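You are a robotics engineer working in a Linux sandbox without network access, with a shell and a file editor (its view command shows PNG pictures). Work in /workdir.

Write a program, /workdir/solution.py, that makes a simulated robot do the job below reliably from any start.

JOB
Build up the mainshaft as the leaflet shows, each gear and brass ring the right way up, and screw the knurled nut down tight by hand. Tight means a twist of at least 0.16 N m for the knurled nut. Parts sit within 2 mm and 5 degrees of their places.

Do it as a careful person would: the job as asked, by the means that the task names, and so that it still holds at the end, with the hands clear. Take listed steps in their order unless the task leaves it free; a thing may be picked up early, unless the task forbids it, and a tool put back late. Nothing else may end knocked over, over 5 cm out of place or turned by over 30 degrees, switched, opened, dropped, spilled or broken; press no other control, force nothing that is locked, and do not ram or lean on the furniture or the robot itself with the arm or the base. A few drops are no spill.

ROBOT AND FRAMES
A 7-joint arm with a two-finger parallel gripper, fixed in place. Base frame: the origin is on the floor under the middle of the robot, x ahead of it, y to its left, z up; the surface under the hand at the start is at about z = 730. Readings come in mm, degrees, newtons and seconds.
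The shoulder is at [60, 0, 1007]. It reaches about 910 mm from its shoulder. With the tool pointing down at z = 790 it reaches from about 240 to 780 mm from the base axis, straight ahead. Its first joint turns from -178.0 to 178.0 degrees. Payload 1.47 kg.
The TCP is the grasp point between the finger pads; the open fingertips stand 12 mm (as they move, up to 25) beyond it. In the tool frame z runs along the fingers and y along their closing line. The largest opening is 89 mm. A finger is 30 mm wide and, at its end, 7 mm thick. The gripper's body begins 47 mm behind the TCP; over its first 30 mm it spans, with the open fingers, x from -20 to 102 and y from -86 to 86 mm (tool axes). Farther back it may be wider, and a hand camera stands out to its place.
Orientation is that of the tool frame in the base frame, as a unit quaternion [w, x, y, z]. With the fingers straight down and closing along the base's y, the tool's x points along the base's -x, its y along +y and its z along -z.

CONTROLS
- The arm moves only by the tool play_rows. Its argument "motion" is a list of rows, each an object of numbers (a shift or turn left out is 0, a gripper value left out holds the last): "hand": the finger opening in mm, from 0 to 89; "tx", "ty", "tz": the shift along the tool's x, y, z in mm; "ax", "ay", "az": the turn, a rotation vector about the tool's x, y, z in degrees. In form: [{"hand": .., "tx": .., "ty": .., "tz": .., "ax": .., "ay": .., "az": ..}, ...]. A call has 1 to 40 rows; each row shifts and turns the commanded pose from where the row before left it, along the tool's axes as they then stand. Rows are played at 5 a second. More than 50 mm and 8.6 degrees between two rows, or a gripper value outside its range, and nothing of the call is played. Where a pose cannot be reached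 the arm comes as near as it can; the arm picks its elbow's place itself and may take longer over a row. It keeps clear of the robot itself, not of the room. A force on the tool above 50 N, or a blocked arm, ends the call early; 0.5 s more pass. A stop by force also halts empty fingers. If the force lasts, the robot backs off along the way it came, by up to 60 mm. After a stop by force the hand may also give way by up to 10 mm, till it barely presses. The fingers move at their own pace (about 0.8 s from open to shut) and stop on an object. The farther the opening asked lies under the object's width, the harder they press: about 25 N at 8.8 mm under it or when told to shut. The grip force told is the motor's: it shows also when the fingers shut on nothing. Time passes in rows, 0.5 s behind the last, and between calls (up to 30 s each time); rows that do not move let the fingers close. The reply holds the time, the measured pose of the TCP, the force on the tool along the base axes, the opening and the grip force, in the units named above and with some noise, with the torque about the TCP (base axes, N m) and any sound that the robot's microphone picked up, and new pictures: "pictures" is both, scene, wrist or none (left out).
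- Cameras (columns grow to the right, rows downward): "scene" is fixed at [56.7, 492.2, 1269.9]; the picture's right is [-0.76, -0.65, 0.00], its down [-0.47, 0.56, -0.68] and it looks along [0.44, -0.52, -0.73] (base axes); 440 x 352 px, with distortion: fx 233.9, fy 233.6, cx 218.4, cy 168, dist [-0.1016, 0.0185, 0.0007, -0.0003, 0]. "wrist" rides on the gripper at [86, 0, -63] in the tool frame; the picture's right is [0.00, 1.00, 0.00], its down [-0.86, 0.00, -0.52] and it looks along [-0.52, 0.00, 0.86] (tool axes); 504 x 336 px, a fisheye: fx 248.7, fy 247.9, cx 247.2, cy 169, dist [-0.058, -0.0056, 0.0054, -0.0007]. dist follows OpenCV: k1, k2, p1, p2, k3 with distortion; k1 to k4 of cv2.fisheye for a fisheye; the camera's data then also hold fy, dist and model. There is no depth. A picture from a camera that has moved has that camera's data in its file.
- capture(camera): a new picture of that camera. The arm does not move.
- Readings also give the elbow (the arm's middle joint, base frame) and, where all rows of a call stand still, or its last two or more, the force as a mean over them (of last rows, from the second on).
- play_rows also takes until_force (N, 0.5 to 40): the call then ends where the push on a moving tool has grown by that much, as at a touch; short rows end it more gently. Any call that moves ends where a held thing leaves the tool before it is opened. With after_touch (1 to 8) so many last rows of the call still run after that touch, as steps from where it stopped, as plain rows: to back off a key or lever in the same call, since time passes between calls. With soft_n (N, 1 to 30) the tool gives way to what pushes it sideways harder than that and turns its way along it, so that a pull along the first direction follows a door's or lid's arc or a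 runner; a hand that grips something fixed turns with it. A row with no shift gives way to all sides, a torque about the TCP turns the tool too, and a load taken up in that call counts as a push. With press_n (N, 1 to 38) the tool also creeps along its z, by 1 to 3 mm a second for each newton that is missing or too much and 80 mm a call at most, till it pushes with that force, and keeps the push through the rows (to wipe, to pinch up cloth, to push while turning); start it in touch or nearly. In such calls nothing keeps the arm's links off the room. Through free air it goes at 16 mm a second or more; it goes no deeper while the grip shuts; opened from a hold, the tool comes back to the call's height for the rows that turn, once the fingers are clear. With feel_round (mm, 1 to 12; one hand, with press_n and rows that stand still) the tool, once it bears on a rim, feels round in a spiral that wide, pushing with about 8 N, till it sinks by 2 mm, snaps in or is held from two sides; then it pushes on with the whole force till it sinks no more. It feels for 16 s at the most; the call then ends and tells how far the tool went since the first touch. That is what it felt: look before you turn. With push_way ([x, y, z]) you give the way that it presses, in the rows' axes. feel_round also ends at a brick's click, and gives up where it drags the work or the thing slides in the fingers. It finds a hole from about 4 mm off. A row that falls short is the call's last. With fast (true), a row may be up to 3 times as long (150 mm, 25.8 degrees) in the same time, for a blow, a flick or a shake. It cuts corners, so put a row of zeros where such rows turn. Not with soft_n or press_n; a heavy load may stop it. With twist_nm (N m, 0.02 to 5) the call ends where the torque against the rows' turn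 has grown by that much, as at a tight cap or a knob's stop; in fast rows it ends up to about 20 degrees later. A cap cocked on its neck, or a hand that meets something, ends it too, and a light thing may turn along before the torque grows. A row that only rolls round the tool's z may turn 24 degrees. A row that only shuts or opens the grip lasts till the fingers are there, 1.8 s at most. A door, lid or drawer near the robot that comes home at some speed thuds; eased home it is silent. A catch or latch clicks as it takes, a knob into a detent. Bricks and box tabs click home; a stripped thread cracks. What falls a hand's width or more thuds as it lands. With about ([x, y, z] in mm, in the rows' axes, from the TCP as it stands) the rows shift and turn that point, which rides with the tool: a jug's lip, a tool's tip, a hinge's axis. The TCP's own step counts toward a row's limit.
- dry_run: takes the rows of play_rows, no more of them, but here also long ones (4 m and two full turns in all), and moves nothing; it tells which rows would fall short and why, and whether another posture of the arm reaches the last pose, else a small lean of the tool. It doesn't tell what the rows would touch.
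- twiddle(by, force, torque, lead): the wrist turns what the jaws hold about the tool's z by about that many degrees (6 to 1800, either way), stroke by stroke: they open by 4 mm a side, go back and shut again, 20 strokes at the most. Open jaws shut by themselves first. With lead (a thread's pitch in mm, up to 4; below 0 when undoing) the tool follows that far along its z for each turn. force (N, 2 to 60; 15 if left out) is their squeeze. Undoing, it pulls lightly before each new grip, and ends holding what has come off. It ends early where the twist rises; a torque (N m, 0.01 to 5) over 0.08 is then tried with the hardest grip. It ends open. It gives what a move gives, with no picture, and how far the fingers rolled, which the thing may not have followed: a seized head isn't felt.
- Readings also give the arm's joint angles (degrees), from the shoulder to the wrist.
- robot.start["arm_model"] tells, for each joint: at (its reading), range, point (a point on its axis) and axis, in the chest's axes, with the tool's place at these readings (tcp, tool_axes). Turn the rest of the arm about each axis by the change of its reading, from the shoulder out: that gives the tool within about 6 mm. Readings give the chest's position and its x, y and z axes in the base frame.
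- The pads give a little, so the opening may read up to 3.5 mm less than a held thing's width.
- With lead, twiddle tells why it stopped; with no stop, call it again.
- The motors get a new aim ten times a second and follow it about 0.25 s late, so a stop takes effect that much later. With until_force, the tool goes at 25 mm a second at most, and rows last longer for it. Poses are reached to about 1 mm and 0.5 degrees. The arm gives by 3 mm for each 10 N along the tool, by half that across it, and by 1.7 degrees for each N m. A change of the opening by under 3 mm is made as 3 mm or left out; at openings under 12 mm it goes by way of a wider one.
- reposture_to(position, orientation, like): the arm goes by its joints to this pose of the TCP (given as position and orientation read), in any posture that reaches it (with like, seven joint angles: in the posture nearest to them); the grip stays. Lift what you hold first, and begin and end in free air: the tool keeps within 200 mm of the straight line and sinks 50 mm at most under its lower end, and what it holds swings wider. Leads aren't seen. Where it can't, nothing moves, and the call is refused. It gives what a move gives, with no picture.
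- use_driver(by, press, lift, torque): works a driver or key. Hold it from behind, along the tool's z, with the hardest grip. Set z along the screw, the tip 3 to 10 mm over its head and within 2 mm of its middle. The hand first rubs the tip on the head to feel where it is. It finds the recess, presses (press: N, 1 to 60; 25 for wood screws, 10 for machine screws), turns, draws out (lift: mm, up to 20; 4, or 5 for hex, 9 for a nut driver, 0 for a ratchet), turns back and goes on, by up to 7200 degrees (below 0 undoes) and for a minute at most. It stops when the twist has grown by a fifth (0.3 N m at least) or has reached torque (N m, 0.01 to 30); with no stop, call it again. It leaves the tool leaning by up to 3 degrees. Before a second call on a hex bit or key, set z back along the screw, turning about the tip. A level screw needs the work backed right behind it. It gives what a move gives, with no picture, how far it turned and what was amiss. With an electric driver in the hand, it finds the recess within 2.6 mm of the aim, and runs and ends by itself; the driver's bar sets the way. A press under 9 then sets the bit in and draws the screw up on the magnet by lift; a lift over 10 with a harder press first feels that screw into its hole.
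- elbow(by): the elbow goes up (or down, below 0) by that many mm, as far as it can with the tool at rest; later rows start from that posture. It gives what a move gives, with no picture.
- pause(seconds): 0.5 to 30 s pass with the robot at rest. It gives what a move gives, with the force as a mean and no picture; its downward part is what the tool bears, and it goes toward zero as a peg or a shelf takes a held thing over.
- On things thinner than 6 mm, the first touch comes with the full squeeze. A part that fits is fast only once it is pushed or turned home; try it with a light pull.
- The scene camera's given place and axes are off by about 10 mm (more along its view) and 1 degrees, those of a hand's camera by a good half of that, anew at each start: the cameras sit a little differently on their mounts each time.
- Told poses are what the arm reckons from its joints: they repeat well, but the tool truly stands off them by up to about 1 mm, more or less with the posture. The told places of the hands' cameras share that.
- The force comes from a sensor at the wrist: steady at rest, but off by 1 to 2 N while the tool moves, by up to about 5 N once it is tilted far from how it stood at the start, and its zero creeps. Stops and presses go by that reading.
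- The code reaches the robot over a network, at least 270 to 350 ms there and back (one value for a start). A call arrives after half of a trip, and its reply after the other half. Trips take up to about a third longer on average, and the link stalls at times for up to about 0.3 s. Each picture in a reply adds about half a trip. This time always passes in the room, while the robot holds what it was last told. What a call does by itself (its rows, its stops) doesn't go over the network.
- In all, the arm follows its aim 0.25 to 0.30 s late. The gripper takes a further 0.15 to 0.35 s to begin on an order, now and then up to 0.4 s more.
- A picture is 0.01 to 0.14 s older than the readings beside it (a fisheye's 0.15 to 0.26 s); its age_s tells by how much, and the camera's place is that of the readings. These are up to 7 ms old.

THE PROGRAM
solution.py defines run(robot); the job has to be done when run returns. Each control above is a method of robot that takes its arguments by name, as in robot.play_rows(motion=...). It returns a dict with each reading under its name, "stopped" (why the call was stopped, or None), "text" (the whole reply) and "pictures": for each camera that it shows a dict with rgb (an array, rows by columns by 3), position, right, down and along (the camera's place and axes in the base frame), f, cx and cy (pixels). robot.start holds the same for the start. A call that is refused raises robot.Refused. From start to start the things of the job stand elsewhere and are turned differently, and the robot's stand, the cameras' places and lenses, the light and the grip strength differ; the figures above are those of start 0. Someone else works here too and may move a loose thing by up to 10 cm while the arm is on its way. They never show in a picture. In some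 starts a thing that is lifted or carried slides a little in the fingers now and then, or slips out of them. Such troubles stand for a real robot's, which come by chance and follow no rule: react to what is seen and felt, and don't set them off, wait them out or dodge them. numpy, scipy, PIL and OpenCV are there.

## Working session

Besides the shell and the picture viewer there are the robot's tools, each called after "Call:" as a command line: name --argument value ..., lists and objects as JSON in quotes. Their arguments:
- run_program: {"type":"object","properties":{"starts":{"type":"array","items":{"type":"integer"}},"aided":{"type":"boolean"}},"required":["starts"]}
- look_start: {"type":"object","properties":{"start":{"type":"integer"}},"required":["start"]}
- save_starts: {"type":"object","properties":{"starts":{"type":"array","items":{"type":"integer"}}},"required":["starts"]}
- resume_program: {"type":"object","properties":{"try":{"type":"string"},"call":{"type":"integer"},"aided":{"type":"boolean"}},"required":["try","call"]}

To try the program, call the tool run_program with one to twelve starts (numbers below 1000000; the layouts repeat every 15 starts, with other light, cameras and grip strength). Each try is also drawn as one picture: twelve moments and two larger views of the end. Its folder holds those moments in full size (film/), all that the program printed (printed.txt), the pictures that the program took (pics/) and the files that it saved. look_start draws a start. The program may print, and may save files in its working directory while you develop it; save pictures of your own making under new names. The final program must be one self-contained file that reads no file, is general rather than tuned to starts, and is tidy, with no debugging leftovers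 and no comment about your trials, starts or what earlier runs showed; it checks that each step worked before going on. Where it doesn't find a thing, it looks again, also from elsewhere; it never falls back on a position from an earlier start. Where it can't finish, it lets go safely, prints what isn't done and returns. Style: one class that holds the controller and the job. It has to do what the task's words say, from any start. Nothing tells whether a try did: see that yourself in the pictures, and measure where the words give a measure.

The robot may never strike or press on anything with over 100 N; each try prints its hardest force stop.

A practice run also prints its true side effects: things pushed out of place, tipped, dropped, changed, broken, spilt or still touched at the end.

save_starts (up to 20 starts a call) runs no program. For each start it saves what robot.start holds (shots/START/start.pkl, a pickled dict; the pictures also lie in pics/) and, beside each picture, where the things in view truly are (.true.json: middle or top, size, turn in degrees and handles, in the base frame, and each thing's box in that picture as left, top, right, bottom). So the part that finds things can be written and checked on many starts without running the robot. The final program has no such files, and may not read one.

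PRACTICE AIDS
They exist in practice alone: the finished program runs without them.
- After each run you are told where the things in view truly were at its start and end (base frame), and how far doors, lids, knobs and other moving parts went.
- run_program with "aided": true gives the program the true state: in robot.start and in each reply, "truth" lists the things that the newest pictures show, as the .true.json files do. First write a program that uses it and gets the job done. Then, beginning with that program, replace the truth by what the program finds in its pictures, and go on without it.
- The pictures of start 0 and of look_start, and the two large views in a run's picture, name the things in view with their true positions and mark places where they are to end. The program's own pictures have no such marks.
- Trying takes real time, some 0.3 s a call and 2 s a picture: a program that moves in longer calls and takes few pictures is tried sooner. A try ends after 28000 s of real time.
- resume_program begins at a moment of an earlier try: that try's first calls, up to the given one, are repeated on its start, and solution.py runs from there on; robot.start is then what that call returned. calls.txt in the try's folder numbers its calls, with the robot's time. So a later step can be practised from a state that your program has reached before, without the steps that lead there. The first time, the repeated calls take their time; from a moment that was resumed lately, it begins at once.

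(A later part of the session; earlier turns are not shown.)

```bash
cd /workdir; cat src/a_head.py src/b_arm.py src/c_cam.py
```

```text
import itertools
import math
from types import SimpleNamespace as Record

import cv2
import numpy as np
from scipy import ndimage
from scipy.optimize import least_squares
from scipy.spatial.transform import Rotation

UP = np.array([0.0, 0.0, 1.0])
SHOULDER = np.array([60.0, 0.0, 1007.0])
TABLE = 730.0
BOARD, PLATE, POST = 739.0, 742.0, 8.0
SHAFT_TOP, SHOULDER_TOP, SHAFT_RADIUS = 901.0, 888.0, 8.6
CAMERA = np.array([86.0, 0.0, -63.0])


def unit(v):
    v = np.asarray(v, float)
    return v / (np.linalg.norm(v, axis=-1, keepdims=True) + 1e-12)


def turn(axis, degrees):
    return Rotation.from_rotvec(unit(axis) * math.radians(degrees)).as_matrix()


def frame_about(axis):
    """A frame whose third column is `axis`."""
    first = unit(np.cross([0, 1, 0] if abs(axis[1]) < 0.9 else [1, 0, 0], axis))
    return np.stack([first, np.cross(axis, first), axis], 1)


def hand_frame(yaw, lean):
    """Tool axes with the camera looking towards `yaw` and the fingers leaning that way."""
    return turn(UP, yaw) @ turn([0, 1, 0], -lean) @ np.diag([-1.0, 1.0, -1.0])


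def bearing(p):
    return math.degrees(math.atan2(p[1] - SHOULDER[1], p[0] - SHOULDER[0]))


def radius(p):
    return math.hypot(p[0] - SHOULDER[0], p[1] - SHOULDER[1])


def project(view, points):
    """Pixels of base-frame points in a picture."""
    c = (points - view.eye) @ view.axes.T
    k = view.dist
    if view.fisheye:
        r = np.hypot(c[..., 0], c[..., 1]) + 1e-9
        t = np.arctan2(r, c[..., 2])
        s = t * t
        gain = t * (1 + s * (k[0] + s * (k[1] + s * (k[2] + s * k[3])))) / r
        x, y = c[..., 0] * gain, c[..., 1] * gain
    else:
        depth = np.maximum(c[..., 2], 1e-3)
        a, b = c[..., 0] / depth, c[..., 1] / depth
        s = np.minimum(a * a + b * b, 4.0)
        gain = 1 + s * (k[0] + s * (k[1] + s * k[4]))
        x = a * gain + 2 * k[2] * a * b + k[3] * (s + 2 * a * a)
        y = b * gain + k[2] * (s + 2 * b * b) + 2 * k[3] * a * b
    return np.stack([x, y], -1) * view.focal + view.middle


# ---------------------------------------------------------------- the arm and the hand

def read_arm(start):
    """The arm's joints and tool in the base frame."""
    model, chest = start["arm_model"], np.array(start["chest position"])
    return Record(at=np.array(model["at"]), limits=np.array(model["range"]),
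                  points=model["point"] + chest, axes=unit(model["axis"]), tcp=model["tcp"] + chest,
                  tool=Rotation.from_matrix(np.transpose(model["tool_axes"])).as_matrix())


def arm_pose(arm, joints):
    """Tool positions, tool axes, joint places and joint axes for rows of joint angles."""
    frame, shift = np.tile(np.eye(3), (len(joints), 1, 1)), np.zeros((len(joints), 3))
    places, axes = [], []
    for point, axis, angle in zip(arm.points, arm.axes, np.radians(joints - arm.at).T):
        places.append(frame @ point + shift)
        axes.append(frame @ axis)
        frame = frame @ Rotation.from_rotvec(np.outer(angle, axis)).as_matrix()
        shift = places[-1] - frame @ point
    return frame @ arm.tcp + shift, frame @ arm.tool, np.stack(places, 1), np.stack(axes, 1)


def solve_arm(arm, positions, frames, seed=None):
    """Elbow-up joint angles for tool poses, and each posture's room (degrees) to limits and singularities."""
    joints = np.tile([0.0, 0, 0, 100, 0, 70, 0] if seed is None else seed, (len(positions), 1))
    if seed is None:
        joints[:, 0] = np.degrees(np.arctan2(positions[:, 1], positions[:, 0] - SHOULDER[0]))
        joints[:, 6] = joints[:, 0] - 180 - np.degrees(np.arctan2(-frames[:, 0, 1], frames[:, 1, 1]))
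    for _ in range(20):
        p, R, places, axes = arm_pose(arm, joints)
        twist = Rotation.from_matrix(frames @ R.transpose(0, 2, 1)).as_rotvec()
        error = np.c_[(positions - p) / 300, twist]
        J = np.concatenate([np.cross(axes, p[:, None] - places) / 300, axes], 2)
        J[:, 2] = 0
        step = (J @ np.linalg.solve(J.transpose(0, 2, 1) @ J + 2e-3 * np.eye(6), error[..., None]))[..., 0]
        joints += np.degrees(step / np.maximum(1, np.abs(step).max(1, keepdims=True) / 0.4))
    if seed is None:
        joints[:, 6] = (joints[:, 6] + 180) % 360 - 180
    room = np.minimum(joints - arm.limits[:, 0], arm.limits[:, 1] - joints).min(1)
    room = np.min([room, joints[:, 3] - 30, joints[:, 5] - 10, 125 - np.abs(joints[:, 4])], 0)
    return joints, np.where(np.linalg.norm(error, axis=1) < 2e-3, room, -90.0)


def fingertip(opening):
    """How far the fingertips stand beyond the TCP: the fingers swing on 55 mm links."""
    return math.sqrt(55 ** 2 - (opening / 2 - 9) ** 2) - 30.04


def hand_points(opening):
    """Balls (x, y, z, radius in the tool frame) that outline the hand and the wrist."""
    tip, half = fingertip(opening), opening / 2
    finger = [(x, half + y, tip + z, pad) for x in np.linspace(-15, 15, 6)
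              for y, z, pad in ((0, 0, 0), (7, 0, 0), (14, -9, 0.5), (0, -12, 0), (14, -22, 1))]
    finger += [(x, half + y, tip + z, 9) for x in (-9, 9) for y, z in ((20, -42), (30, -60))]
    body = [(x, y, z, 15) for x, z in ((-12, -62), (10, -62), (-42, -97), (20, -100)) for y in (10, 30, 50)]
    camera = [(x, y, z, 15) for x, z in ((35, -72), (60, -72), (86, -71), (95, -92)) for y in (0, 18)]
    side = np.array(finger + body + camera)
    return np.r_[side, side * [1, -1, 1, 1], [(0, 0, -z, 55) for z in (150, 190, 230, 270)]]


def arm_points(arm, joints):
    """Balls that outline the forearm."""
    places = arm_pose(arm, joints)[2]
    return np.stack([places[:, 5] + share * (places[:, 3] - places[:, 5]) for share in (0, 0.2, 0.4)], 1)


def drum(foot, axis, size, height):
    """A cylinder that stands on `foot`, as an obstacle."""
    return Record(centre=foot + axis * height / 2, frame=frame_about(axis),
                  half=np.array([size, size, height / 2]), round=True)


def slab(centre, frame, half):
    """A box, as an obstacle."""
    return Record(centre=np.asarray(centre, float), frame=frame, half=np.asarray(half, float), round=False)


def distance(solid, points):
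    """Signed distance of points from an obstacle."""
    local = np.abs((points - solid.centre) @ solid.frame)
    if solid.round:
        over = np.stack([np.hypot(local[..., 0], local[..., 1]), local[..., 2]], -1) - solid.half[1:]
    else:
        over = local - solid.half
    return np.linalg.norm(np.maximum(over, 0), axis=-1) + np.minimum(over.max(-1), 0)


def clearance(solids, positions, frames, balls):
    """For each tool pose, the least gap between the balls and the table or the obstacles."""
    points = positions[:, None] + balls[:, :3] @ frames.transpose(0, 2, 1)
    gap = points[..., 2] - TABLE
    low, high = points.min((0, 1)), points.max((0, 1))
    for solid in solids:
        if np.linalg.norm(solid.centre - np.clip(solid.centre, low, high)) < np.linalg.norm(solid.half) + 90:
            gap = np.minimum(gap, distance(solid, points))
    return (gap - balls[:, 3]).min(1)


def straight(start, end, step, degrees=8.0):
    """Poses on the straight way between two poses, the last one included."""
    twist = Rotation.from_matrix(end[1] @ start[1].T).as_rotvec()
    count = max(np.linalg.norm(end[0] - start[0]) / step, math.degrees(np.linalg.norm(twist)) / degrees)
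    shares = np.linspace(0, 1, int(count) + 2)[1:]
    return [(start[0] + s * (end[0] - start[0]), Rotation.from_rotvec(s * twist).as_matrix() @ start[1])
            for s in shares]


# ---------------------------------------------------------------- pictures

def sample(image, pixels):
    """Bilinear samples of an image at an array of pixels of any shape."""
    flat = pixels.reshape(-1, 2).astype(np.float32)
    grid = np.concatenate([flat, np.zeros((-len(flat) % 1024, 2), np.float32)]).reshape(-1, 1024, 2)
    values = cv2.remap(image, grid, None, cv2.INTER_LINEAR)
    return values.reshape(-1, *image.shape[2:])[:len(flat)].reshape(pixels.shape[:-1] + image.shape[2:])


def make_view(picture, position, frame, opening):
    """A picture with its camera as told, and its edges as a field of doubled directions."""
    rgb = cv2.GaussianBlur(picture["rgb"].astype(np.float32), (0, 0), 0.7)
    dx, dy = (cv2.Sobel(np.log(rgb + 25), cv2.CV_32F, *order) / 8 for order in ((1, 0), (0, 1)))
    size = np.sqrt((dx * dx + dy * dy).sum(2, keepdims=True)) + 1e-6
    edges = np.dstack([(dx * dx - dy * dy).sum(2), 2 * (dx * dy).sum(2)]) / size / (size + 0.15)
    eye, axes = np.array(picture["position"], float), unit([picture[k] for k in ("right", "down", "along")])
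    return Record(rgb=rgb, edges=edges, eye=eye, axes=axes, told=(frame.T @ (eye - position), axes @ frame),
                  focal=np.array([picture["f"], picture["fy"]]), middle=np.array([picture["cx"], picture["cy"]]),
                  dist=picture["dist"], fisheye=picture["model"] == "fisheye",
                  position=position, frame=frame, opening=opening)


def mounted(view, mount):
    """Puts a wrist picture's camera where its mount (place and axes in the tool frame) has it."""
    view.eye, view.axes = view.position + view.frame @ mount[0], mount[1] @ view.frame.T
    return view


def finger_edges(view):
    """Points on the fingers' outlines, their pixels, and the outward directions in the picture."""
    lines = (((12, 0, 0.9), (-12, 0, 0.9), (0, 0, 1), 10), ((-15, 0, -4), (-15, 0, -26), (-1, -1, 0), 10),
             ((15.15, 6.9, -2), (15.15, 6.9, -10), (0, 1, 0), 6), ((15.15, 3, 0), (15.15, 5.5, 0), (1, 0, 1), 3),
             ((7.1, 12, -9), (7.1, 13, -9), (1, 0, 1), 2), ((7.1, 13.9, -11), (7.1, 13.9, -17), (0, 1, 0), 4))
    origin = [0.5, view.opening / 2, fingertip(view.opening) - 2.6]
    table = np.concatenate([np.stack([np.linspace(a, b, n) + origin,
                                      np.tile(unit(np.subtract(b, a)), (n, 1)), np.tile(unit(out), (n, 1))], 1)
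                            for a, b, out, n in lines])
    points, along, out = (np.r_[table, table * [1, -1, 1]] @ view.frame.T).transpose(1, 0, 2)
    points = points + view.position
    pixels = project(view, points)
    normals = unit(project(view, points + 0.3 * along) - pixels)[:, ::-1] * [1, -1]
    sides = np.sign(((project(view, points + 0.3 * out) - pixels) * normals).sum(1, keepdims=True))
    return points, pixels, normals * sides


def find_mount(views):
    """The wrist camera's true mount, from the outlines of the dark fingers at several openings."""
    place = np.mean([view.told[0] for view in views], 0)
    axes = Rotation.from_matrix([view.told[1] for view in views]).mean().as_matrix()
    greys = [view.rgb.mean(2) for view in views]

    def mount(change):
        return place + change[:3], axes @ turn(change[3:], np.linalg.norm(change[3:]))

    shifts, contrast = np.mgrid[-19.5:20:1.5, -19.5:20:1.5, -19.5:20:1.5].reshape(3, -1).T, 0
    for view, grey in zip(views, greys):
        points, _, normals = finger_edges(mounted(view, (place, axes)))
        pixels = project(view, points - (shifts @ view.frame.T)[:, None])
        outside, inside = sample(grey, pixels + 2 * normals), sample(grey, pixels - 2 * normals)
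        contrast = contrast + np.clip((outside - inside) / (outside + inside + 20), -0.4, 0.4).mean(1)
    change = np.r_[shifts[contrast.argmax()], 0, 0, 0]
    for reach in (4, 3, 2, 1.5):
        steps, found = np.arange(-reach - 0.5, reach + 0.51, 0.5), []
        for view, grey in zip(views, greys):
            points, pixels, normals = finger_edges(mounted(view, mount(change)))
            line = sample(grey, pixels[:, None] + normals[:, None] * steps[:, None])
            rise = np.where(line[:, :-2] < 0.5 * line[:, 2:] + 60, line[:, 2:] - line[:, :-2], 0)
            peak = np.clip((rise * np.exp(-0.5 * (steps[1:-1] / reach) ** 2)).argmax(1), 1, rise.shape[1] - 2)
            a, b, c = (rise[np.arange(len(rise)), peak + k] for k in (-1, 0, 1))
            off = steps[peak + 1] + 0.5 * np.clip(0.5 * (a - c) / np.minimum(a - 2 * b + c, -1e-3), -1, 1)
            found.append((points, pixels + normals * off[:, None], normals * np.clip((b - 8) / 15, 0, 1)[:, None]))

        def misfit(trial):
            return np.concatenate([((project(mounted(view, mount(trial)), points) - pixels) * normals).sum(1)
                                   for view, (points, pixels, normals) in zip(views, found)] + [trial[3:] * 0.2])

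        change = least_squares(misfit, change, loss="cauchy", f_scale=0.3).x
    return mount(change)


def cover(view, points, margin):
    """Mask of the picture's part that is hidden by the hull of some points."""
    mask, ahead = np.zeros(view.rgb.shape[:2], np.uint8), points[(points - view.eye) @ view.axes[2] > 0]
    if len(ahead):
        hull = cv2.convexHull(np.clip(project(view, ahead), -2000, 2000).astype(np.int32))
        cv2.polylines(cv2.fillConvexPoly(mask, hull, 1), [hull], True, 1, 2 * margin)
    return mask > 0


def open_sight(view):
    """Mask of what a picture shows of the room: not the fingers, nor the fisheye's black corners."""
    rows, columns = np.indices(view.rgb.shape[:2])
    mask = (np.minimum(rows, rows[::-1]) > 1) & (np.minimum(columns, columns[:, ::-1]) > 1)
    if view.fisheye:
        mask &= np.hypot(columns - view.middle[0], rows - view.middle[1]) < 0.97 * view.focal[0]
        finger = [(x, y, z) for x in (-15, 15) for y, z in ((0, 1), (7, 1), (0, -45), (7, -45))]
        finger += [(x, 14, z) for x in (-7, 7) for z in (-9, -45)]
        link = [(x, y, z) for x in (-15, 15) for y, z in ((0, -30), (16, -27), (0, -65), (45, -58))]
        for piece in (finger, link):
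            for side in (-1, 1):
                local = (np.array(piece) + [0, view.opening / 2, fingertip(view.opening)]) * [1, side, 1]
                mask &= ~cover(view, view.position + local @ view.frame.T, 3)
    return mask
```

```bash
cd /workdir; cat src/d_see.py src/e_move.py
```

```text
# ---------------------------------------------------------------- colours

# Ranges of log(red/green), log(green/blue) and log(brightness), each counted from the bench's green.
COLOURS = {
    "bench": ((-0.035, 0.035), (-0.04, 0.04), (-0.55, 0.6)),
    "wood": ((0.26, 0.35), (0.14, 0.27), (-0.45, 0.6)),
    "copper": ((0.43, 1.3), (0.17, 0.9), (-2.0, 0.6)),
    "brass": ((0.25, 0.52), (0.42, 1.8), (-1.4, 0.9)),
    "bright": ((0.09, 0.18), (-0.14, -0.02), (-0.55, 1.2)),
    "steel": ((0.07, 0.22), (-0.15, 0.03), (-1.8, 0.3)),
    "dark": ((-0.06, 0.22), (-0.25, 0.02), (-3.0, -0.6)),
    "yellow": ((0.23, 0.34), (0.45, 1.8), (-0.4, 0.9)),
    "red": ((0.42, 1.5), (-0.16, 0.05), (-1.0, 0.6)),
    "orange": ((0.5, 1.3), (0.15, 1.0), (-0.3, 0.9)),
    "blue": ((-0.8, -0.08), (-0.8, -0.2), (-1.2, 0.6)),
}
LAYERS = ["cosine", "sine", "sight", "ground", *COLOURS]


def log_colour(rgb):
    logs = np.log(rgb + 6)
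    return np.stack([logs[..., 0] - logs[..., 1], logs[..., 1] - logs[..., 2], logs.mean(-1)], -1)


def bench_colour(view):
    """The bench's green as this camera shows it: the commonest greenish colour in the picture."""
    colours = log_colour(view.rgb[open_sight(view)])
    colours = colours[colours[:, 2] > 3.6]
    counts = np.histogram2d(*colours[:, :2].T, bins=60, range=((-0.4, 0.2), (-0.2, 0.4)))[0]
    a, b = np.mgrid[-0.395:0.2:0.01, -0.195:0.4:0.01]
    counts = ndimage.gaussian_filter(counts, 1.5) * np.exp(-((a + 0.12) / 0.09) ** 2 - ((b - 0.12) / 0.12) ** 2)
    peak = a.flat[counts.argmax()], b.flat[counts.argmax()]
    return np.median(colours[np.linalg.norm(colours[:, :2] - peak, axis=1) < 0.04], 0)


def paint(view, green, hidden=False):
    """Gives a view its layers: edges, and how much each pixel looks like each colour rather than bare ground."""
    colours, like = (log_colour(view.rgb) - green).astype(np.float32), {}
    for name, ranges in COLOURS.items():
        low, high = np.array(ranges, np.float32).T
        like[name] = 1 / (1 + (((colours - np.clip(colours, low, high)) / [0.04, 0.05, 0.15]) ** 2).sum(2))
    share = np.clip(colours[..., 0], 0, 0.3)
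    border = ((colours[..., 0] - share) / 0.05) ** 2 + ((colours[..., 1] - 0.65 * share) / 0.06) ** 2
    border += (np.minimum(colours[..., 2] + 0.5, 0) / 0.2) ** 2
    ground = np.maximum.reduce([like["bench"], like["wood"], 1 / (1 + border)])
    glare = np.clip((view.rgb.max(2) - 235) / 15, 0, 1) * (1 - ground)
    layers = [view.edges[..., 0], view.edges[..., 1], np.ones_like(ground), np.maximum(ground, like["blue"]),
              like["bench"], like["wood"]]
    layers += [np.maximum(like[name], 0.6 * glare) - 0.7 * ground for name in LAYERS[6:]]
    view.layers = (np.array(layers) * (open_sight(view) & ~np.asarray(hidden)) * 10000).astype(np.int16)
    return view


def read_layers(view, points, layers):
    """Values of a view's layers at base-frame points; `layers` holds a layer's number for each point."""
    rows, columns = view.layers.shape[1:]
    pixels = np.clip(project(view, points), 0, [columns - 1, rows - 1])
    pixels[..., 1] += rows * np.asarray(layers)
    return sample(view.layers.reshape(-1, columns), pixels) / 10000


def plan_view(views, centre, reach, height, layer, step=2.0):
    """A map of one layer on a level, each cell taken mostly from the pictures that look straight down on it."""
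    offsets = np.mgrid[-reach:reach:step, -reach:reach:step].transpose(1, 2, 0)
    cells = np.dstack([offsets + centre[:2], np.full(offsets.shape[:2], float(height))])
    total, weights = 0, 1e-9
    for view in views:
        sight = read_layers(view, cells, LAYERS.index("sight"))
        weight = (sight > 0.99) * np.maximum(unit(view.eye - cells)[..., 2], 0) ** 12
        total, weights = total + weight * read_layers(view, cells, LAYERS.index(layer)), weights + weight
    return cells, total / weights, weights


# ---------------------------------------------------------------- the parts' shapes

def make_kind(name, width, section, sided=False):
    """A turned part. `section` goes round its cross-section: radius, height, how crisp that
    edge shows, and the colour of the face that follows."""
    corners = np.array([corner[:2] for corner in section], float)
    height = round(corners[:, 1].max() * 2) / 2
    corners[:, 1] -= height / 2
    raster = np.zeros((4 * int(height) + 64, 160), np.uint8)
    cv2.fillPoly(raster, [np.round(corners * 4 + [0, len(raster) / 2]).astype(np.int32)], 1)
    edges = [(r, z, corner[2] * math.sqrt(r)) for (r, z), corner in zip(corners, section) if corner[2]]
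    faces = []
    for a, b, corner in zip(corners, np.roll(corners, -1, 0), section):
        count = min(int(np.linalg.norm(b - a) / 5) + 1, 4)
        for r, z in a + (b - a) * (np.arange(count)[:, None] + 0.5) / count if corner[3] else ():
            boost = 3 if sided and name != "ring" and corner[3] != "steel" else 1
            faces.append((r, z, *(boost * r / count * (b - a)[::-1] * [1, -1]), LAYERS.index(corner[3])))
    bore = corners[:, 0].min()
    air = [(width / 2 + 3.5, -height / 2), (width / 2 + 3.5, height / 2)] + [(bore - 5, 0)] * int(bore > 15)
    wall = corners[corners[:, 0] == corners[:, 0].max()]
    return Record(name=name, width=width, height=height, bore=bore, sided=sided, wall=wall,
                  edges=np.array(edges), faces=np.array(faces), air=np.array(air),
                  core=cv2.erode(raster, np.ones((3, 3))), hull=cv2.dilate(raster, np.ones((13, 13))))


def gear(name, width, mark):
    """A gear, cone up, with a coloured ring on either side."""
    return make_kind(name, width, [
        (11.6, 0, 1, "steel"), (13.6, 0, 0.7, mark), (18.3, 0, 1, "steel"), (width / 2 - 1, 0, 0.2, "steel"),
        (width / 2 - 1, 11, 0.2, "steel"), (20, 11, 0, None), (19.7, 13.7, 0.8, mark), (16.5, 13.6, 0.7, "steel"),
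        (15.4, 18.8, 0.5, "steel"), (11.5, 18.8, 1, None)], sided=True)


def washer(name, width, bore, height, colour, side, rim=0.7):
    outer = width / 2 - (0.2 if rim > 0.6 else 0.8)
    return make_kind(name, width, [(bore, 0.1, 1, colour), (outer, 0.1, rim, side),
                                   (outer, height - 0.1, rim, colour), (bore, height - 0.1, 1, None)])


KINDS = {kind.name: kind for kind in (
    washer("sleeve", 23, 8.7, 19, "copper", "copper"),
    washer("hub", 39, 8.7, 10, "bright", None, rim=0.6),
    washer("spacer", 32, 9.0, 8, "dark", "dark"),
    washer("nut", 31.4, 5.7, 13, "brass", "brass", rim=0.6),
    gear("white gear", 58, "bright"), gear("yellow gear", 54, "yellow"),
    gear("red gear", 49, "red"), gear("blue gear", 44.6, "blue"),
    make_kind("ring", 44, [(16.1, 0.3, 1, "brass"), (21.5, 0.3, 0.6, "brass"), (21.5, 2.4, 0.5, "brass"),
                           (19.3, 2.5, 0, "brass"), (19.0, 5.3, 0.6, "brass"), (16.0, 5.3, 1, "brass")], sided=True),
    make_kind("collar", 52, [(19.9, 0.2, 1, "dark"), (25.6, 0.2, 1, "dark"), (25.6, 15.8, 1, "dark"),
                             (19.9, 15.8, 1, "dark")]),
    make_kind("bearing", 42, [(9, 0, 1, "bright"), (12, 0, 1, "orange"), (17.5, 0, 1, "bright"), (20.7, 0, 0.4, None),
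                              (20.7, 13, 0.5, "bright"), (17.5, 13, 1, "orange"), (12, 13, 1, "bright"),
                              (9, 13, 1, None)]),
)}
ON_POSTS = ("ring", "spacer")


def crosses(raster, points, eye, both_ways=False):
    """Whether the lines of sight from points in a part's frame run through the part."""
    steps = np.arange(-50 if both_ways else 0.9, 50, 1.2)
    line = points[:, None] + unit(eye - points)[:, None] * steps[:, None]
    rows = np.clip(line[..., 2] * 4 + len(raster) / 2 + 0.5, 0, len(raster) - 1).astype(int)
    return raster[rows, np.minimum(np.hypot(line[..., 0], line[..., 1]) * 4 + 0.5, 159).astype(int)].any(1)


def circles(table, count):
    """Points round the circles in a table's rows (radius, height, ...), their outward directions and their rows."""
    angles = (np.arange(count) + 0.37 * np.arange(len(table))[:, None]).ravel() * 2 * math.pi / count
    outward, rows = np.c_[np.cos(angles), np.sin(angles), 0 * angles], np.repeat(table, count, 0)
    return outward * rows[:, :1] + UP * rows[:, 1:2], outward, rows


def probes(kind, centre, axis, view, count):
    """What a view should show of a part in this pose: points (from its centre), their layers and weights."""
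    frame = frame_about(axis)
    eye = (view.eye - centre) @ frame
    edges = kind.edges
    if kind.name in ON_POSTS and abs(centre[2] - kind.height / 2 - BOARD - POST) < 4 and abs(axis[2]) > 0.98:
        edges = np.r_[edges, [(kind.bore - 2, np.sign(axis[2]) * (3.2 - kind.height / 2), math.sqrt(kind.bore))]]
    points, outward, rows = circles(edges, count)
    seen = ~crosses(kind.core, points, eye)
    points, along, weight = points[seen], np.cross(UP, outward[seen]), rows[seen, 2]
    span = np.ptp(kind.wall[:, 1]) * np.hypot(*unit(eye)[:2])
    if span > 6:
        facing, off = math.atan2(eye[1], eye[0]), math.acos(min(kind.wall[0, 0] / np.hypot(*eye[:2]), 1))
        flanks = np.array([(r * math.cos(facing + s * off), r * math.sin(facing + s * off), z)
                           for s in (-1, 1) for r, z in np.linspace(kind.wall[0], kind.wall[-1], 8)[1:-1]])
        points, along = np.r_[points, flanks], np.r_[along, np.tile(UP, (12, 1))]
        weight = np.r_[weight, np.full(12, span * count / 170)]
    x, y = unit(project(view, centre + (points + 0.3 * along) @ frame.T) - project(view, centre + points @ frame.T)).T
    weight = weight / weight.sum()
    spots, outward, rows = circles(kind.faces, count // 2)
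    area = ((outward * rows[:, 2:3] + UP * rows[:, 3:4]) * unit(eye - spots)).sum(1)
    seen = (area > 0) & ~crosses(kind.core, spots, eye)
    air = circles(kind.air, count // 2)[0]
    air = air[~crosses(kind.hull, air, eye, both_ways=True)]
    return Record(points=np.r_[points, points, spots[seen], air] @ frame.T,
                  layers=np.r_[[0] * len(points), [1] * len(points), rows[seen, 4], [3] * len(air)],
                  weights=np.r_[weight * (y * y - x * x), weight * -2 * x * y, 0.5 * area[seen] / area[seen].sum(),
                                np.full(len(air), 0.25 / max(len(air), 1))])


def agreement(kind, centre, axis, views, shifts, tilts=None, count=32):
    """How well the views show a part that is shifted and tilted (rotation vectors) from a pose; about 1 at best."""
    total, sight = np.zeros(len(shifts)), 0
    for view in views:
        probe = probes(kind, centre, axis, view, count)
        points = probe.points if tilts is None else probe.points @ Rotation.from_rotvec(-tilts).as_matrix()
        sharpness = 1 / np.linalg.norm(view.eye - centre)
        shown = read_layers(view, centre + probe.points, 2) @ np.abs(probe.weights) / np.abs(probe.weights).sum()
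        total += sharpness * read_layers(view, centre + shifts[:, None] + points, probe.layers) @ probe.weights
        sight += sharpness * max(shown, 0.6)
    return total / sight


def refine(kind, centre, axis, views, spread, rounds=7, count=32):
    """The pose near a given one that the views show best. `spread`: sideways (mm), upward (mm), tilt (degrees)."""
    chance = np.random.default_rng(0)
    scatter = np.diag(np.array([spread[0], spread[0], spread[1], *np.radians([spread[2]] * 2)]) ** 2)
    for _ in range(rounds):
        trials = chance.multivariate_normal(np.zeros(5), scatter, 40, check_valid="ignore")
        trials = np.r_[trials, -trials]
        tilts = trials[:, 3:] @ frame_about(axis)[:, :2].T
        best = np.argsort(-agreement(kind, centre, axis, views, trials[:, :3], tilts, count))[:12]
        centre = centre + trials[best, :3].mean(0)
        axis = Rotation.from_rotvec(tilts[best].mean(0)).apply(axis)
        scatter = 0.7 * trials[best].T @ trials[best] / len(best) + 0.3 * scatter
    score = agreement(kind, centre, axis, views, np.zeros((1, 3)), count=count)[0]
    return Record(kind=kind, centre=centre, axis=axis, score=score)


# ---------------------------------------------------------------- finding things

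def find_slabs(views, centre, reach, layer, top, areas, step=2.0):
    """The rectangles of one colour whose area lies in a range, the nearest to `centre` first."""
    cells, values, _ = plan_view(views, centre, reach, top, layer, step)
    labels, count = ndimage.label(ndimage.binary_opening(values > 0.4, iterations=2))
    found = []
    for label in range(1, count + 1):
        middle, size, angle = cv2.minAreaRect(cells[labels == label][:, :2].astype(np.float32))
        area = size[0] * size[1]
        if areas[0] < area < areas[1] and (labels == label).sum() * step ** 2 > 0.5 * area and min(size) > 0.55 * max(size):
            found.append(slab([*middle, (top + TABLE) / 2], turn(UP, angle), np.r_[size, top - TABLE] / 2))
    return sorted(found, key=lambda box: np.linalg.norm(box.centre[:2] - centre[:2]))


def support(slabs, points):
    """The height of the bench, or of the board on it, under points."""
    heights = np.full(points.shape[:-1], TABLE)
    for box in slabs:
        over = (np.abs((points - box.centre) @ box.frame)[..., :2] < box.half[:2]).all(-1)
        heights[over] = TABLE + 2 * box.half[2]
    return heights


def resting(kind, spot, axis, slabs):
    """The centre of a part that rests over a spot with its axis a given way."""
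    points = circles(kind.edges, 36)[0] @ frame_about(axis).T
    return np.r_[spot[:2], (support(slabs, points + spot) - points[:, 2]).max()]


def likely_poses(kind, spot, slabs):
    """The ways a part can lie at a spot: flat, on a post, tipped over a board's edge, or on its side."""
    rim = circles(np.array([[kind.width / 2 + 3, 0]]), 24)[0]
    heights = support(slabs, spot + rim)
    axes = [UP]
    if np.ptp(heights) > 0:
        downhill = unit(-(heights - heights.mean()) @ rim)
        axes += [unit(UP + math.tan(math.radians(tilt)) * downhill) for tilt in (14, 27)]
    if kind.name == "sleeve":
        axes += [turn(UP, heading)[0] for heading in range(0, 180, 30)]
    poses = [(resting(kind, spot, side * axis, slabs), side * axis) for axis in axes for side in (1, -1)[:1 + kind.sided]]
    if kind.name in ON_POSTS:
        poses += [(centre + POST * UP, axis) for centre, axis in poses[:1 + kind.sided]]
    return poses


def find_spots(views, centre, reach, shaft):
    """Places and radii of the part-sized things on the bench, and the cells that bigger things cover."""
    cells, ground, weights = plan_view(views, centre, reach, TABLE + 16, "ground")
    bare = ground > 0.55
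    labels, _ = ndimage.label(ndimage.binary_opening(bare, iterations=2))
    wide = np.isin(labels, np.flatnonzero(np.bincount(labels.ravel())[1:] > 600) + 1)
    if not wide.any():
        return [], np.zeros((0, 3))
    hull = cv2.convexHull(np.argwhere(wide)[:, ::-1].astype(np.int32))
    things = (cv2.fillConvexPoly(np.zeros(bare.shape, np.uint8), hull, 1) > 0) & ~bare & (weights > 1e-3)
    things &= np.linalg.norm((cells - shaft)[..., :2], axis=-1) > 26
    holes, _ = ndimage.label(~ndimage.binary_closing(things))
    depth = 2 * ndimage.distance_transform_edt((np.bincount(holes.ravel())[holes] < 400) | (holes == 0))
    big = ndimage.binary_dilation(depth >= 45, np.ones((3, 3)), 40, mask=depth > 8)
    depth = ndimage.gaussian_filter(depth, 1) * ~ndimage.binary_dilation(big, iterations=6)
    spots = []
    peaks = np.argwhere((depth == ndimage.maximum_filter(depth, 5)) & (depth > 5.5))
    for row, column in sorted(peaks.tolist(), key=lambda peak: -depth[tuple(peak)]):
        if all(np.linalg.norm(cells[row, column] - spot) > size + 6 for spot, size in spots):
            spots.append((cells[row, column], depth[row, column] + 2))
    return spots, cells[big]


def realign(board, view):
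    """Shifts a board so that its edges fit a close view, near the point under the camera."""
    along = np.linspace(-1, 1, 60)
    rim = np.concatenate([np.c_[along, 0 * along + 1], np.c_[0 * along + 1, along]])
    rim, outward = np.r_[rim, -rim], np.repeat([(0, 1), (1, 0), (0, -1), (-1, 0)], 60, 0) @ board.frame[:, :2].T
    rim = board.centre + board.half[2] * UP + rim * board.half[:2] @ board.frame[:, :2].T
    near = np.linalg.norm((rim - view.eye)[:, :2], axis=1) < 75
    if near.sum() > 8:
        shifts = np.mgrid[-6:6.1:0.5, -6:6.1:0.5, 0:1].reshape(3, -1).T
        inside, outside = (read_layers(view, rim[near] + gap * outward[near] + shifts[:, None], LAYERS.index("wood"))
                           for gap in (-1.5, 1.5))
        board.centre = board.centre + shifts[((inside - outside).mean(1) - 0.004 * (shifts ** 2).sum(1)).argmax()]


def views_of(views, spot, count):
    """The nearest few views that show a spot and its surroundings."""
    rim = spot + circles(np.array([[18.0, 0]]), 12)[0]
    showing = [view for view in views if read_layers(view, rim, 2).mean() > 0.8]
    return sorted(showing, key=lambda view: np.linalg.norm(view.eye - spot))[:count]


def recognise(views, spot, size, slabs):
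    """The kinds of part that a thing at a spot may be, each with its pose, the likeliest first."""
    shifts, rough = np.mgrid[-6:7:2.0, -6:7:2.0, 0:1].reshape(3, -1).T, []
    for kind in KINDS.values():
        if size is None or -11 < size - kind.width / 2 < 11:
            for centre, axis in likely_poses(kind, spot, slabs):
                scores = agreement(kind, centre, axis, views, shifts, count=20)
                rough.append((scores.max(), kind, centre + shifts[scores.argmax()], axis))
    rough.sort(key=lambda guess: -guess[0])
    spread = (1.5, 1.5, 5) if len(views) > 1 else (1.5, 0.7, 5)
    fits = [refine(*guess[1:], views, spread, rounds=5, count=24) for guess in rough[:4] if guess[0] > 0.7 * rough[0][0]]
    return sorted(fits, key=lambda fit: -fit.score)


def settle(part, views, slabs):
    """A loose part's pose from close views: level unless it clearly leans, and at rest on what is under it."""
    kind, fits = part.kind, []
    for side in (1, -1)[:1 + kind.sided]:
        fit = refine(kind, part.centre, side * part.axis, views, (1, 1.5, 4), rounds=9)
        level = refine(kind, fit.centre, UP * np.sign(fit.axis[2]), views, (0.7, 0.7, 0), rounds=5)
        rim = support(slabs, fit.centre + circles(np.array([[kind.width / 2 + 3, 0]]), 24)[0])
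        fits.append(level if abs(fit.axis[2]) > math.cos(math.radians(6 if np.ptp(rim) else 9)) else fit)
    fit = max(fits, key=lambda fit: fit.score)
    centre = resting(kind, fit.centre, fit.axis, slabs)
    if kind.name in ON_POSTS and abs(fit.centre[2] - centre[2] - POST) < 3.5:
        centre += POST * UP
    if abs(fit.centre[2] - centre[2]) < (4 if abs(fit.axis[2]) == 1 else 2):
        fit.centre = centre
    return fit


def threaded(kind, up, views, shaft, seat):
    """The pose in which the views best show a part on the shaft, anywhere from its seat up and leaning or not."""
    slack = min(kind.bore - SHAFT_RADIUS, 6)
    places = np.mgrid[-1:1.1:0.5, -1:1.1:0.5, 0:1].reshape(3, -1).T * slack if slack > 2 else np.zeros((1, 3))
    shifts = (places[:, None] + np.arange(0, SHAFT_TOP + 5 - seat, 1.5)[:, None] * UP).reshape(-1, 3)
    centre, rough = shaft + (seat + kind.height / 2) * UP, []
    for axis in [up] + [turn(UP, heading) @ turn([1, 0, 0], 16) @ up for heading in range(0, 360, 60)]:
        scores = agreement(kind, centre, axis, views, shifts, count=16)
        rough.append((scores.max(), centre + shifts[scores.argmax()], axis))
    rough.sort(key=lambda guess: -guess[0])
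    return max((refine(kind, *guess[1:], views, (1.2, 1.2, 5)) for guess in rough[:3]), key=lambda fit: fit.score)


SHAFT_END = make_kind("shaft", 17, [(0.1, 0, 0, None), (8.5, 0, 0, None), (8.5, 25, 0.5, None), (7, 27, 0.4, None),
                                      (6, 27, 0.4, None), (6, 39.7, 1, "steel"), (0.1, 40, 0, None)])

    # ------------------------------------------------------------ moving

    def note(self, reply):
        """Takes over the readings of a reply; returns why the call was stopped, or None."""
        w, x, y, z = reply["orientation"]
        self.reply = reply
        self.position = np.array(reply["position"], float)
        self.frame = Rotation.from_quat([x, y, z, w]).as_matrix()
        self.opening = reply["grip_width"]
        self.aim, self.aim_readings = self.position, 1
        return reply.get("stopped")

    def play(self, poses, rest=0, opening=None, pictures="none", **options):
        """Goes through tool poses and rests for some rows; returns why it was stopped, or None.
        The tool scatters about the commanded place, so that place is kept as a running mean."""
        rows, position, frame, readings = [], self.aim, self.frame, self.aim_readings
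        for next_position, next_frame in poses:
            twist = Rotation.from_matrix(frame.T @ next_frame).as_rotvec(degrees=True)
            rows.append(dict(zip(ROW, np.r_[frame.T @ (next_position - position), twist].tolist())))
            position, frame = next_position, next_frame
        rows += [{"tx": 0.0} for _ in range(rest)]
        if opening is not None:
            rows[len(poses) > 3]["hand"] = float(opening)
        for first in range(0, len(rows), 40):
            shown = pictures if first + 40 >= len(rows) else "none"
            if self.note(self.robot.play_rows(motion=rows[first:first + 40], pictures=shown, **options)):
                return self.reply["stopped"]
        if "press_n" not in options and np.linalg.norm(self.position - position) < 2:
            self.aim_readings = min(readings + bool(poses), 4)
            self.aim = position + (self.position - position) * bool(poses) / self.aim_readings
        return None

    def move_to(self, position, step=20.0, **options):
        """Moves the tool in a straight line, without turning it."""
        return self.play(straight((self.aim, self.frame), (position, self.frame), step), **options)

    def shift(self, way, step=20.0, **options):
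        return self.move_to(self.position + way, step, **options)

    def roll(self, degrees, pivot=np.zeros(3), **options):
        """Turns the tool about its own axis, or about a parallel one through a point of the tool."""
        frames = [self.frame @ turn(UP, angle) for angle in np.linspace(0, degrees, int(abs(degrees) / 8) + 2)[1:]]
        return self.play([(self.aim + (self.frame - frame) @ pivot, frame) for frame in frames], 2, **options)

    def rise(self):
        """Goes straight up till the hand is above the shaft."""
        self.shift(max(SHAFT_TOP + 60 - self.position[2], 5) * UP, 20)

    def set_hand(self, opening, **options):
        self.play([], rest=2, opening=opening, **options)

    def swing(self, start, end, first, last):
        """Poses on the way between two postures on which all joints turn evenly."""
        (first,), first_room = solve_arm(self.arm, start[0][None], start[1][None], first)
        (last,), last_room = solve_arm(self.arm, end[0][None], end[1][None], last)
        joints = np.linspace(first, last, 200)
        positions, frames = arm_pose(self.arm, joints)[:2]
        turns = Rotation.from_matrix(frames[1:] @ frames[:-1].transpose(0, 2, 1)).magnitude()
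        effort = np.maximum(np.linalg.norm(np.diff(positions, axis=0), axis=1) / 38, np.degrees(turns) / 7)
        marks = np.flatnonzero(np.diff(np.floor(np.cumsum(effort)))) + 1
        return [(positions[k], frames[k]) for k in marks] + [end], joints[np.r_[marks, 199]], min(first_room, last_room) > -60

    def route(self, position, frame, joints):
        """The lowest way to a pose that keeps the hand, what it holds and the forearm off all things."""
        now, balls, solids = np.array(self.reply["joint angles"], float), self.outline(), self.obstacles()
        best = None
        for height in (0, 840, 880, 920, 960, 1000, 1050, 1100):
            start = np.r_[self.position[:2], max(self.position[2], height)], self.frame
            end = np.r_[position[:2], max(position[2], height)], frame
            middle, postures, reached = self.swing(start, end, now, joints)
            points = arm_points(self.arm, postures)
            gap = min(clearance(solids, *map(np.array, zip(*middle)), balls).min(),
                      min([distance(solid, points).min() - 60 for solid in solids], default=99))
            if best is None or reached and gap > best[0]:
                up = straight((self.position, self.frame), start, 35) if height > self.position[2] else []
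                best = gap, up + middle + (straight(end, (position, frame), 25) if height > position[2] else [])
            if reached and gap > 14:
                break
        return best[1]

    def travel(self, position, frame, joints, opening=None, **options):
        """Goes through free air to a pose, changing the opening on the way; tells whether it got there."""
        if abs(self.reply["joint angles"][2]) > 25:
            self.note(self.robot.elbow(by=150))
        for _ in range(3):
            poses = self.route(position, frame, joints)
            if opening is None or abs(opening - self.opening) < 2:
                stopped = self.play(poses, 2, **options)
            else:
                stopped = self.play(poses, max(3, 10 - len(poses)), opening, **options)
            if self.held is not None and not self.still_holding():
                break
            twist = Rotation.from_matrix(frame @ self.frame.T).magnitude()
            if not stopped and np.linalg.norm(position - self.position) < 4 and twist < math.radians(2.5):
                return True
            self.rise()
        return False

    def best_pose(self, positions, frames, merit=0.0, least_gap=15.0):
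        """Of some tool poses, the one that is clear of all things, easy for the arm and near at hand."""
        joints, room = solve_arm(self.arm, positions, frames)
        solids, points = self.obstacles(), arm_points(self.arm, joints)
        gap = np.min([clearance(solids, positions, frames, self.outline())]
                     + [distance(solid, points).min(1) - 60 for solid in solids], 0)
        effort = np.abs(joints - self.reply["joint angles"]).max(1)
        score = np.where((room > 4) & (gap > least_gap), merit + np.minimum(room, 25) - effort / 20, -np.inf)
        k = score.argmax()
        return (positions[k], frames[k], joints[k]) if np.isfinite(score[k]) else None
```

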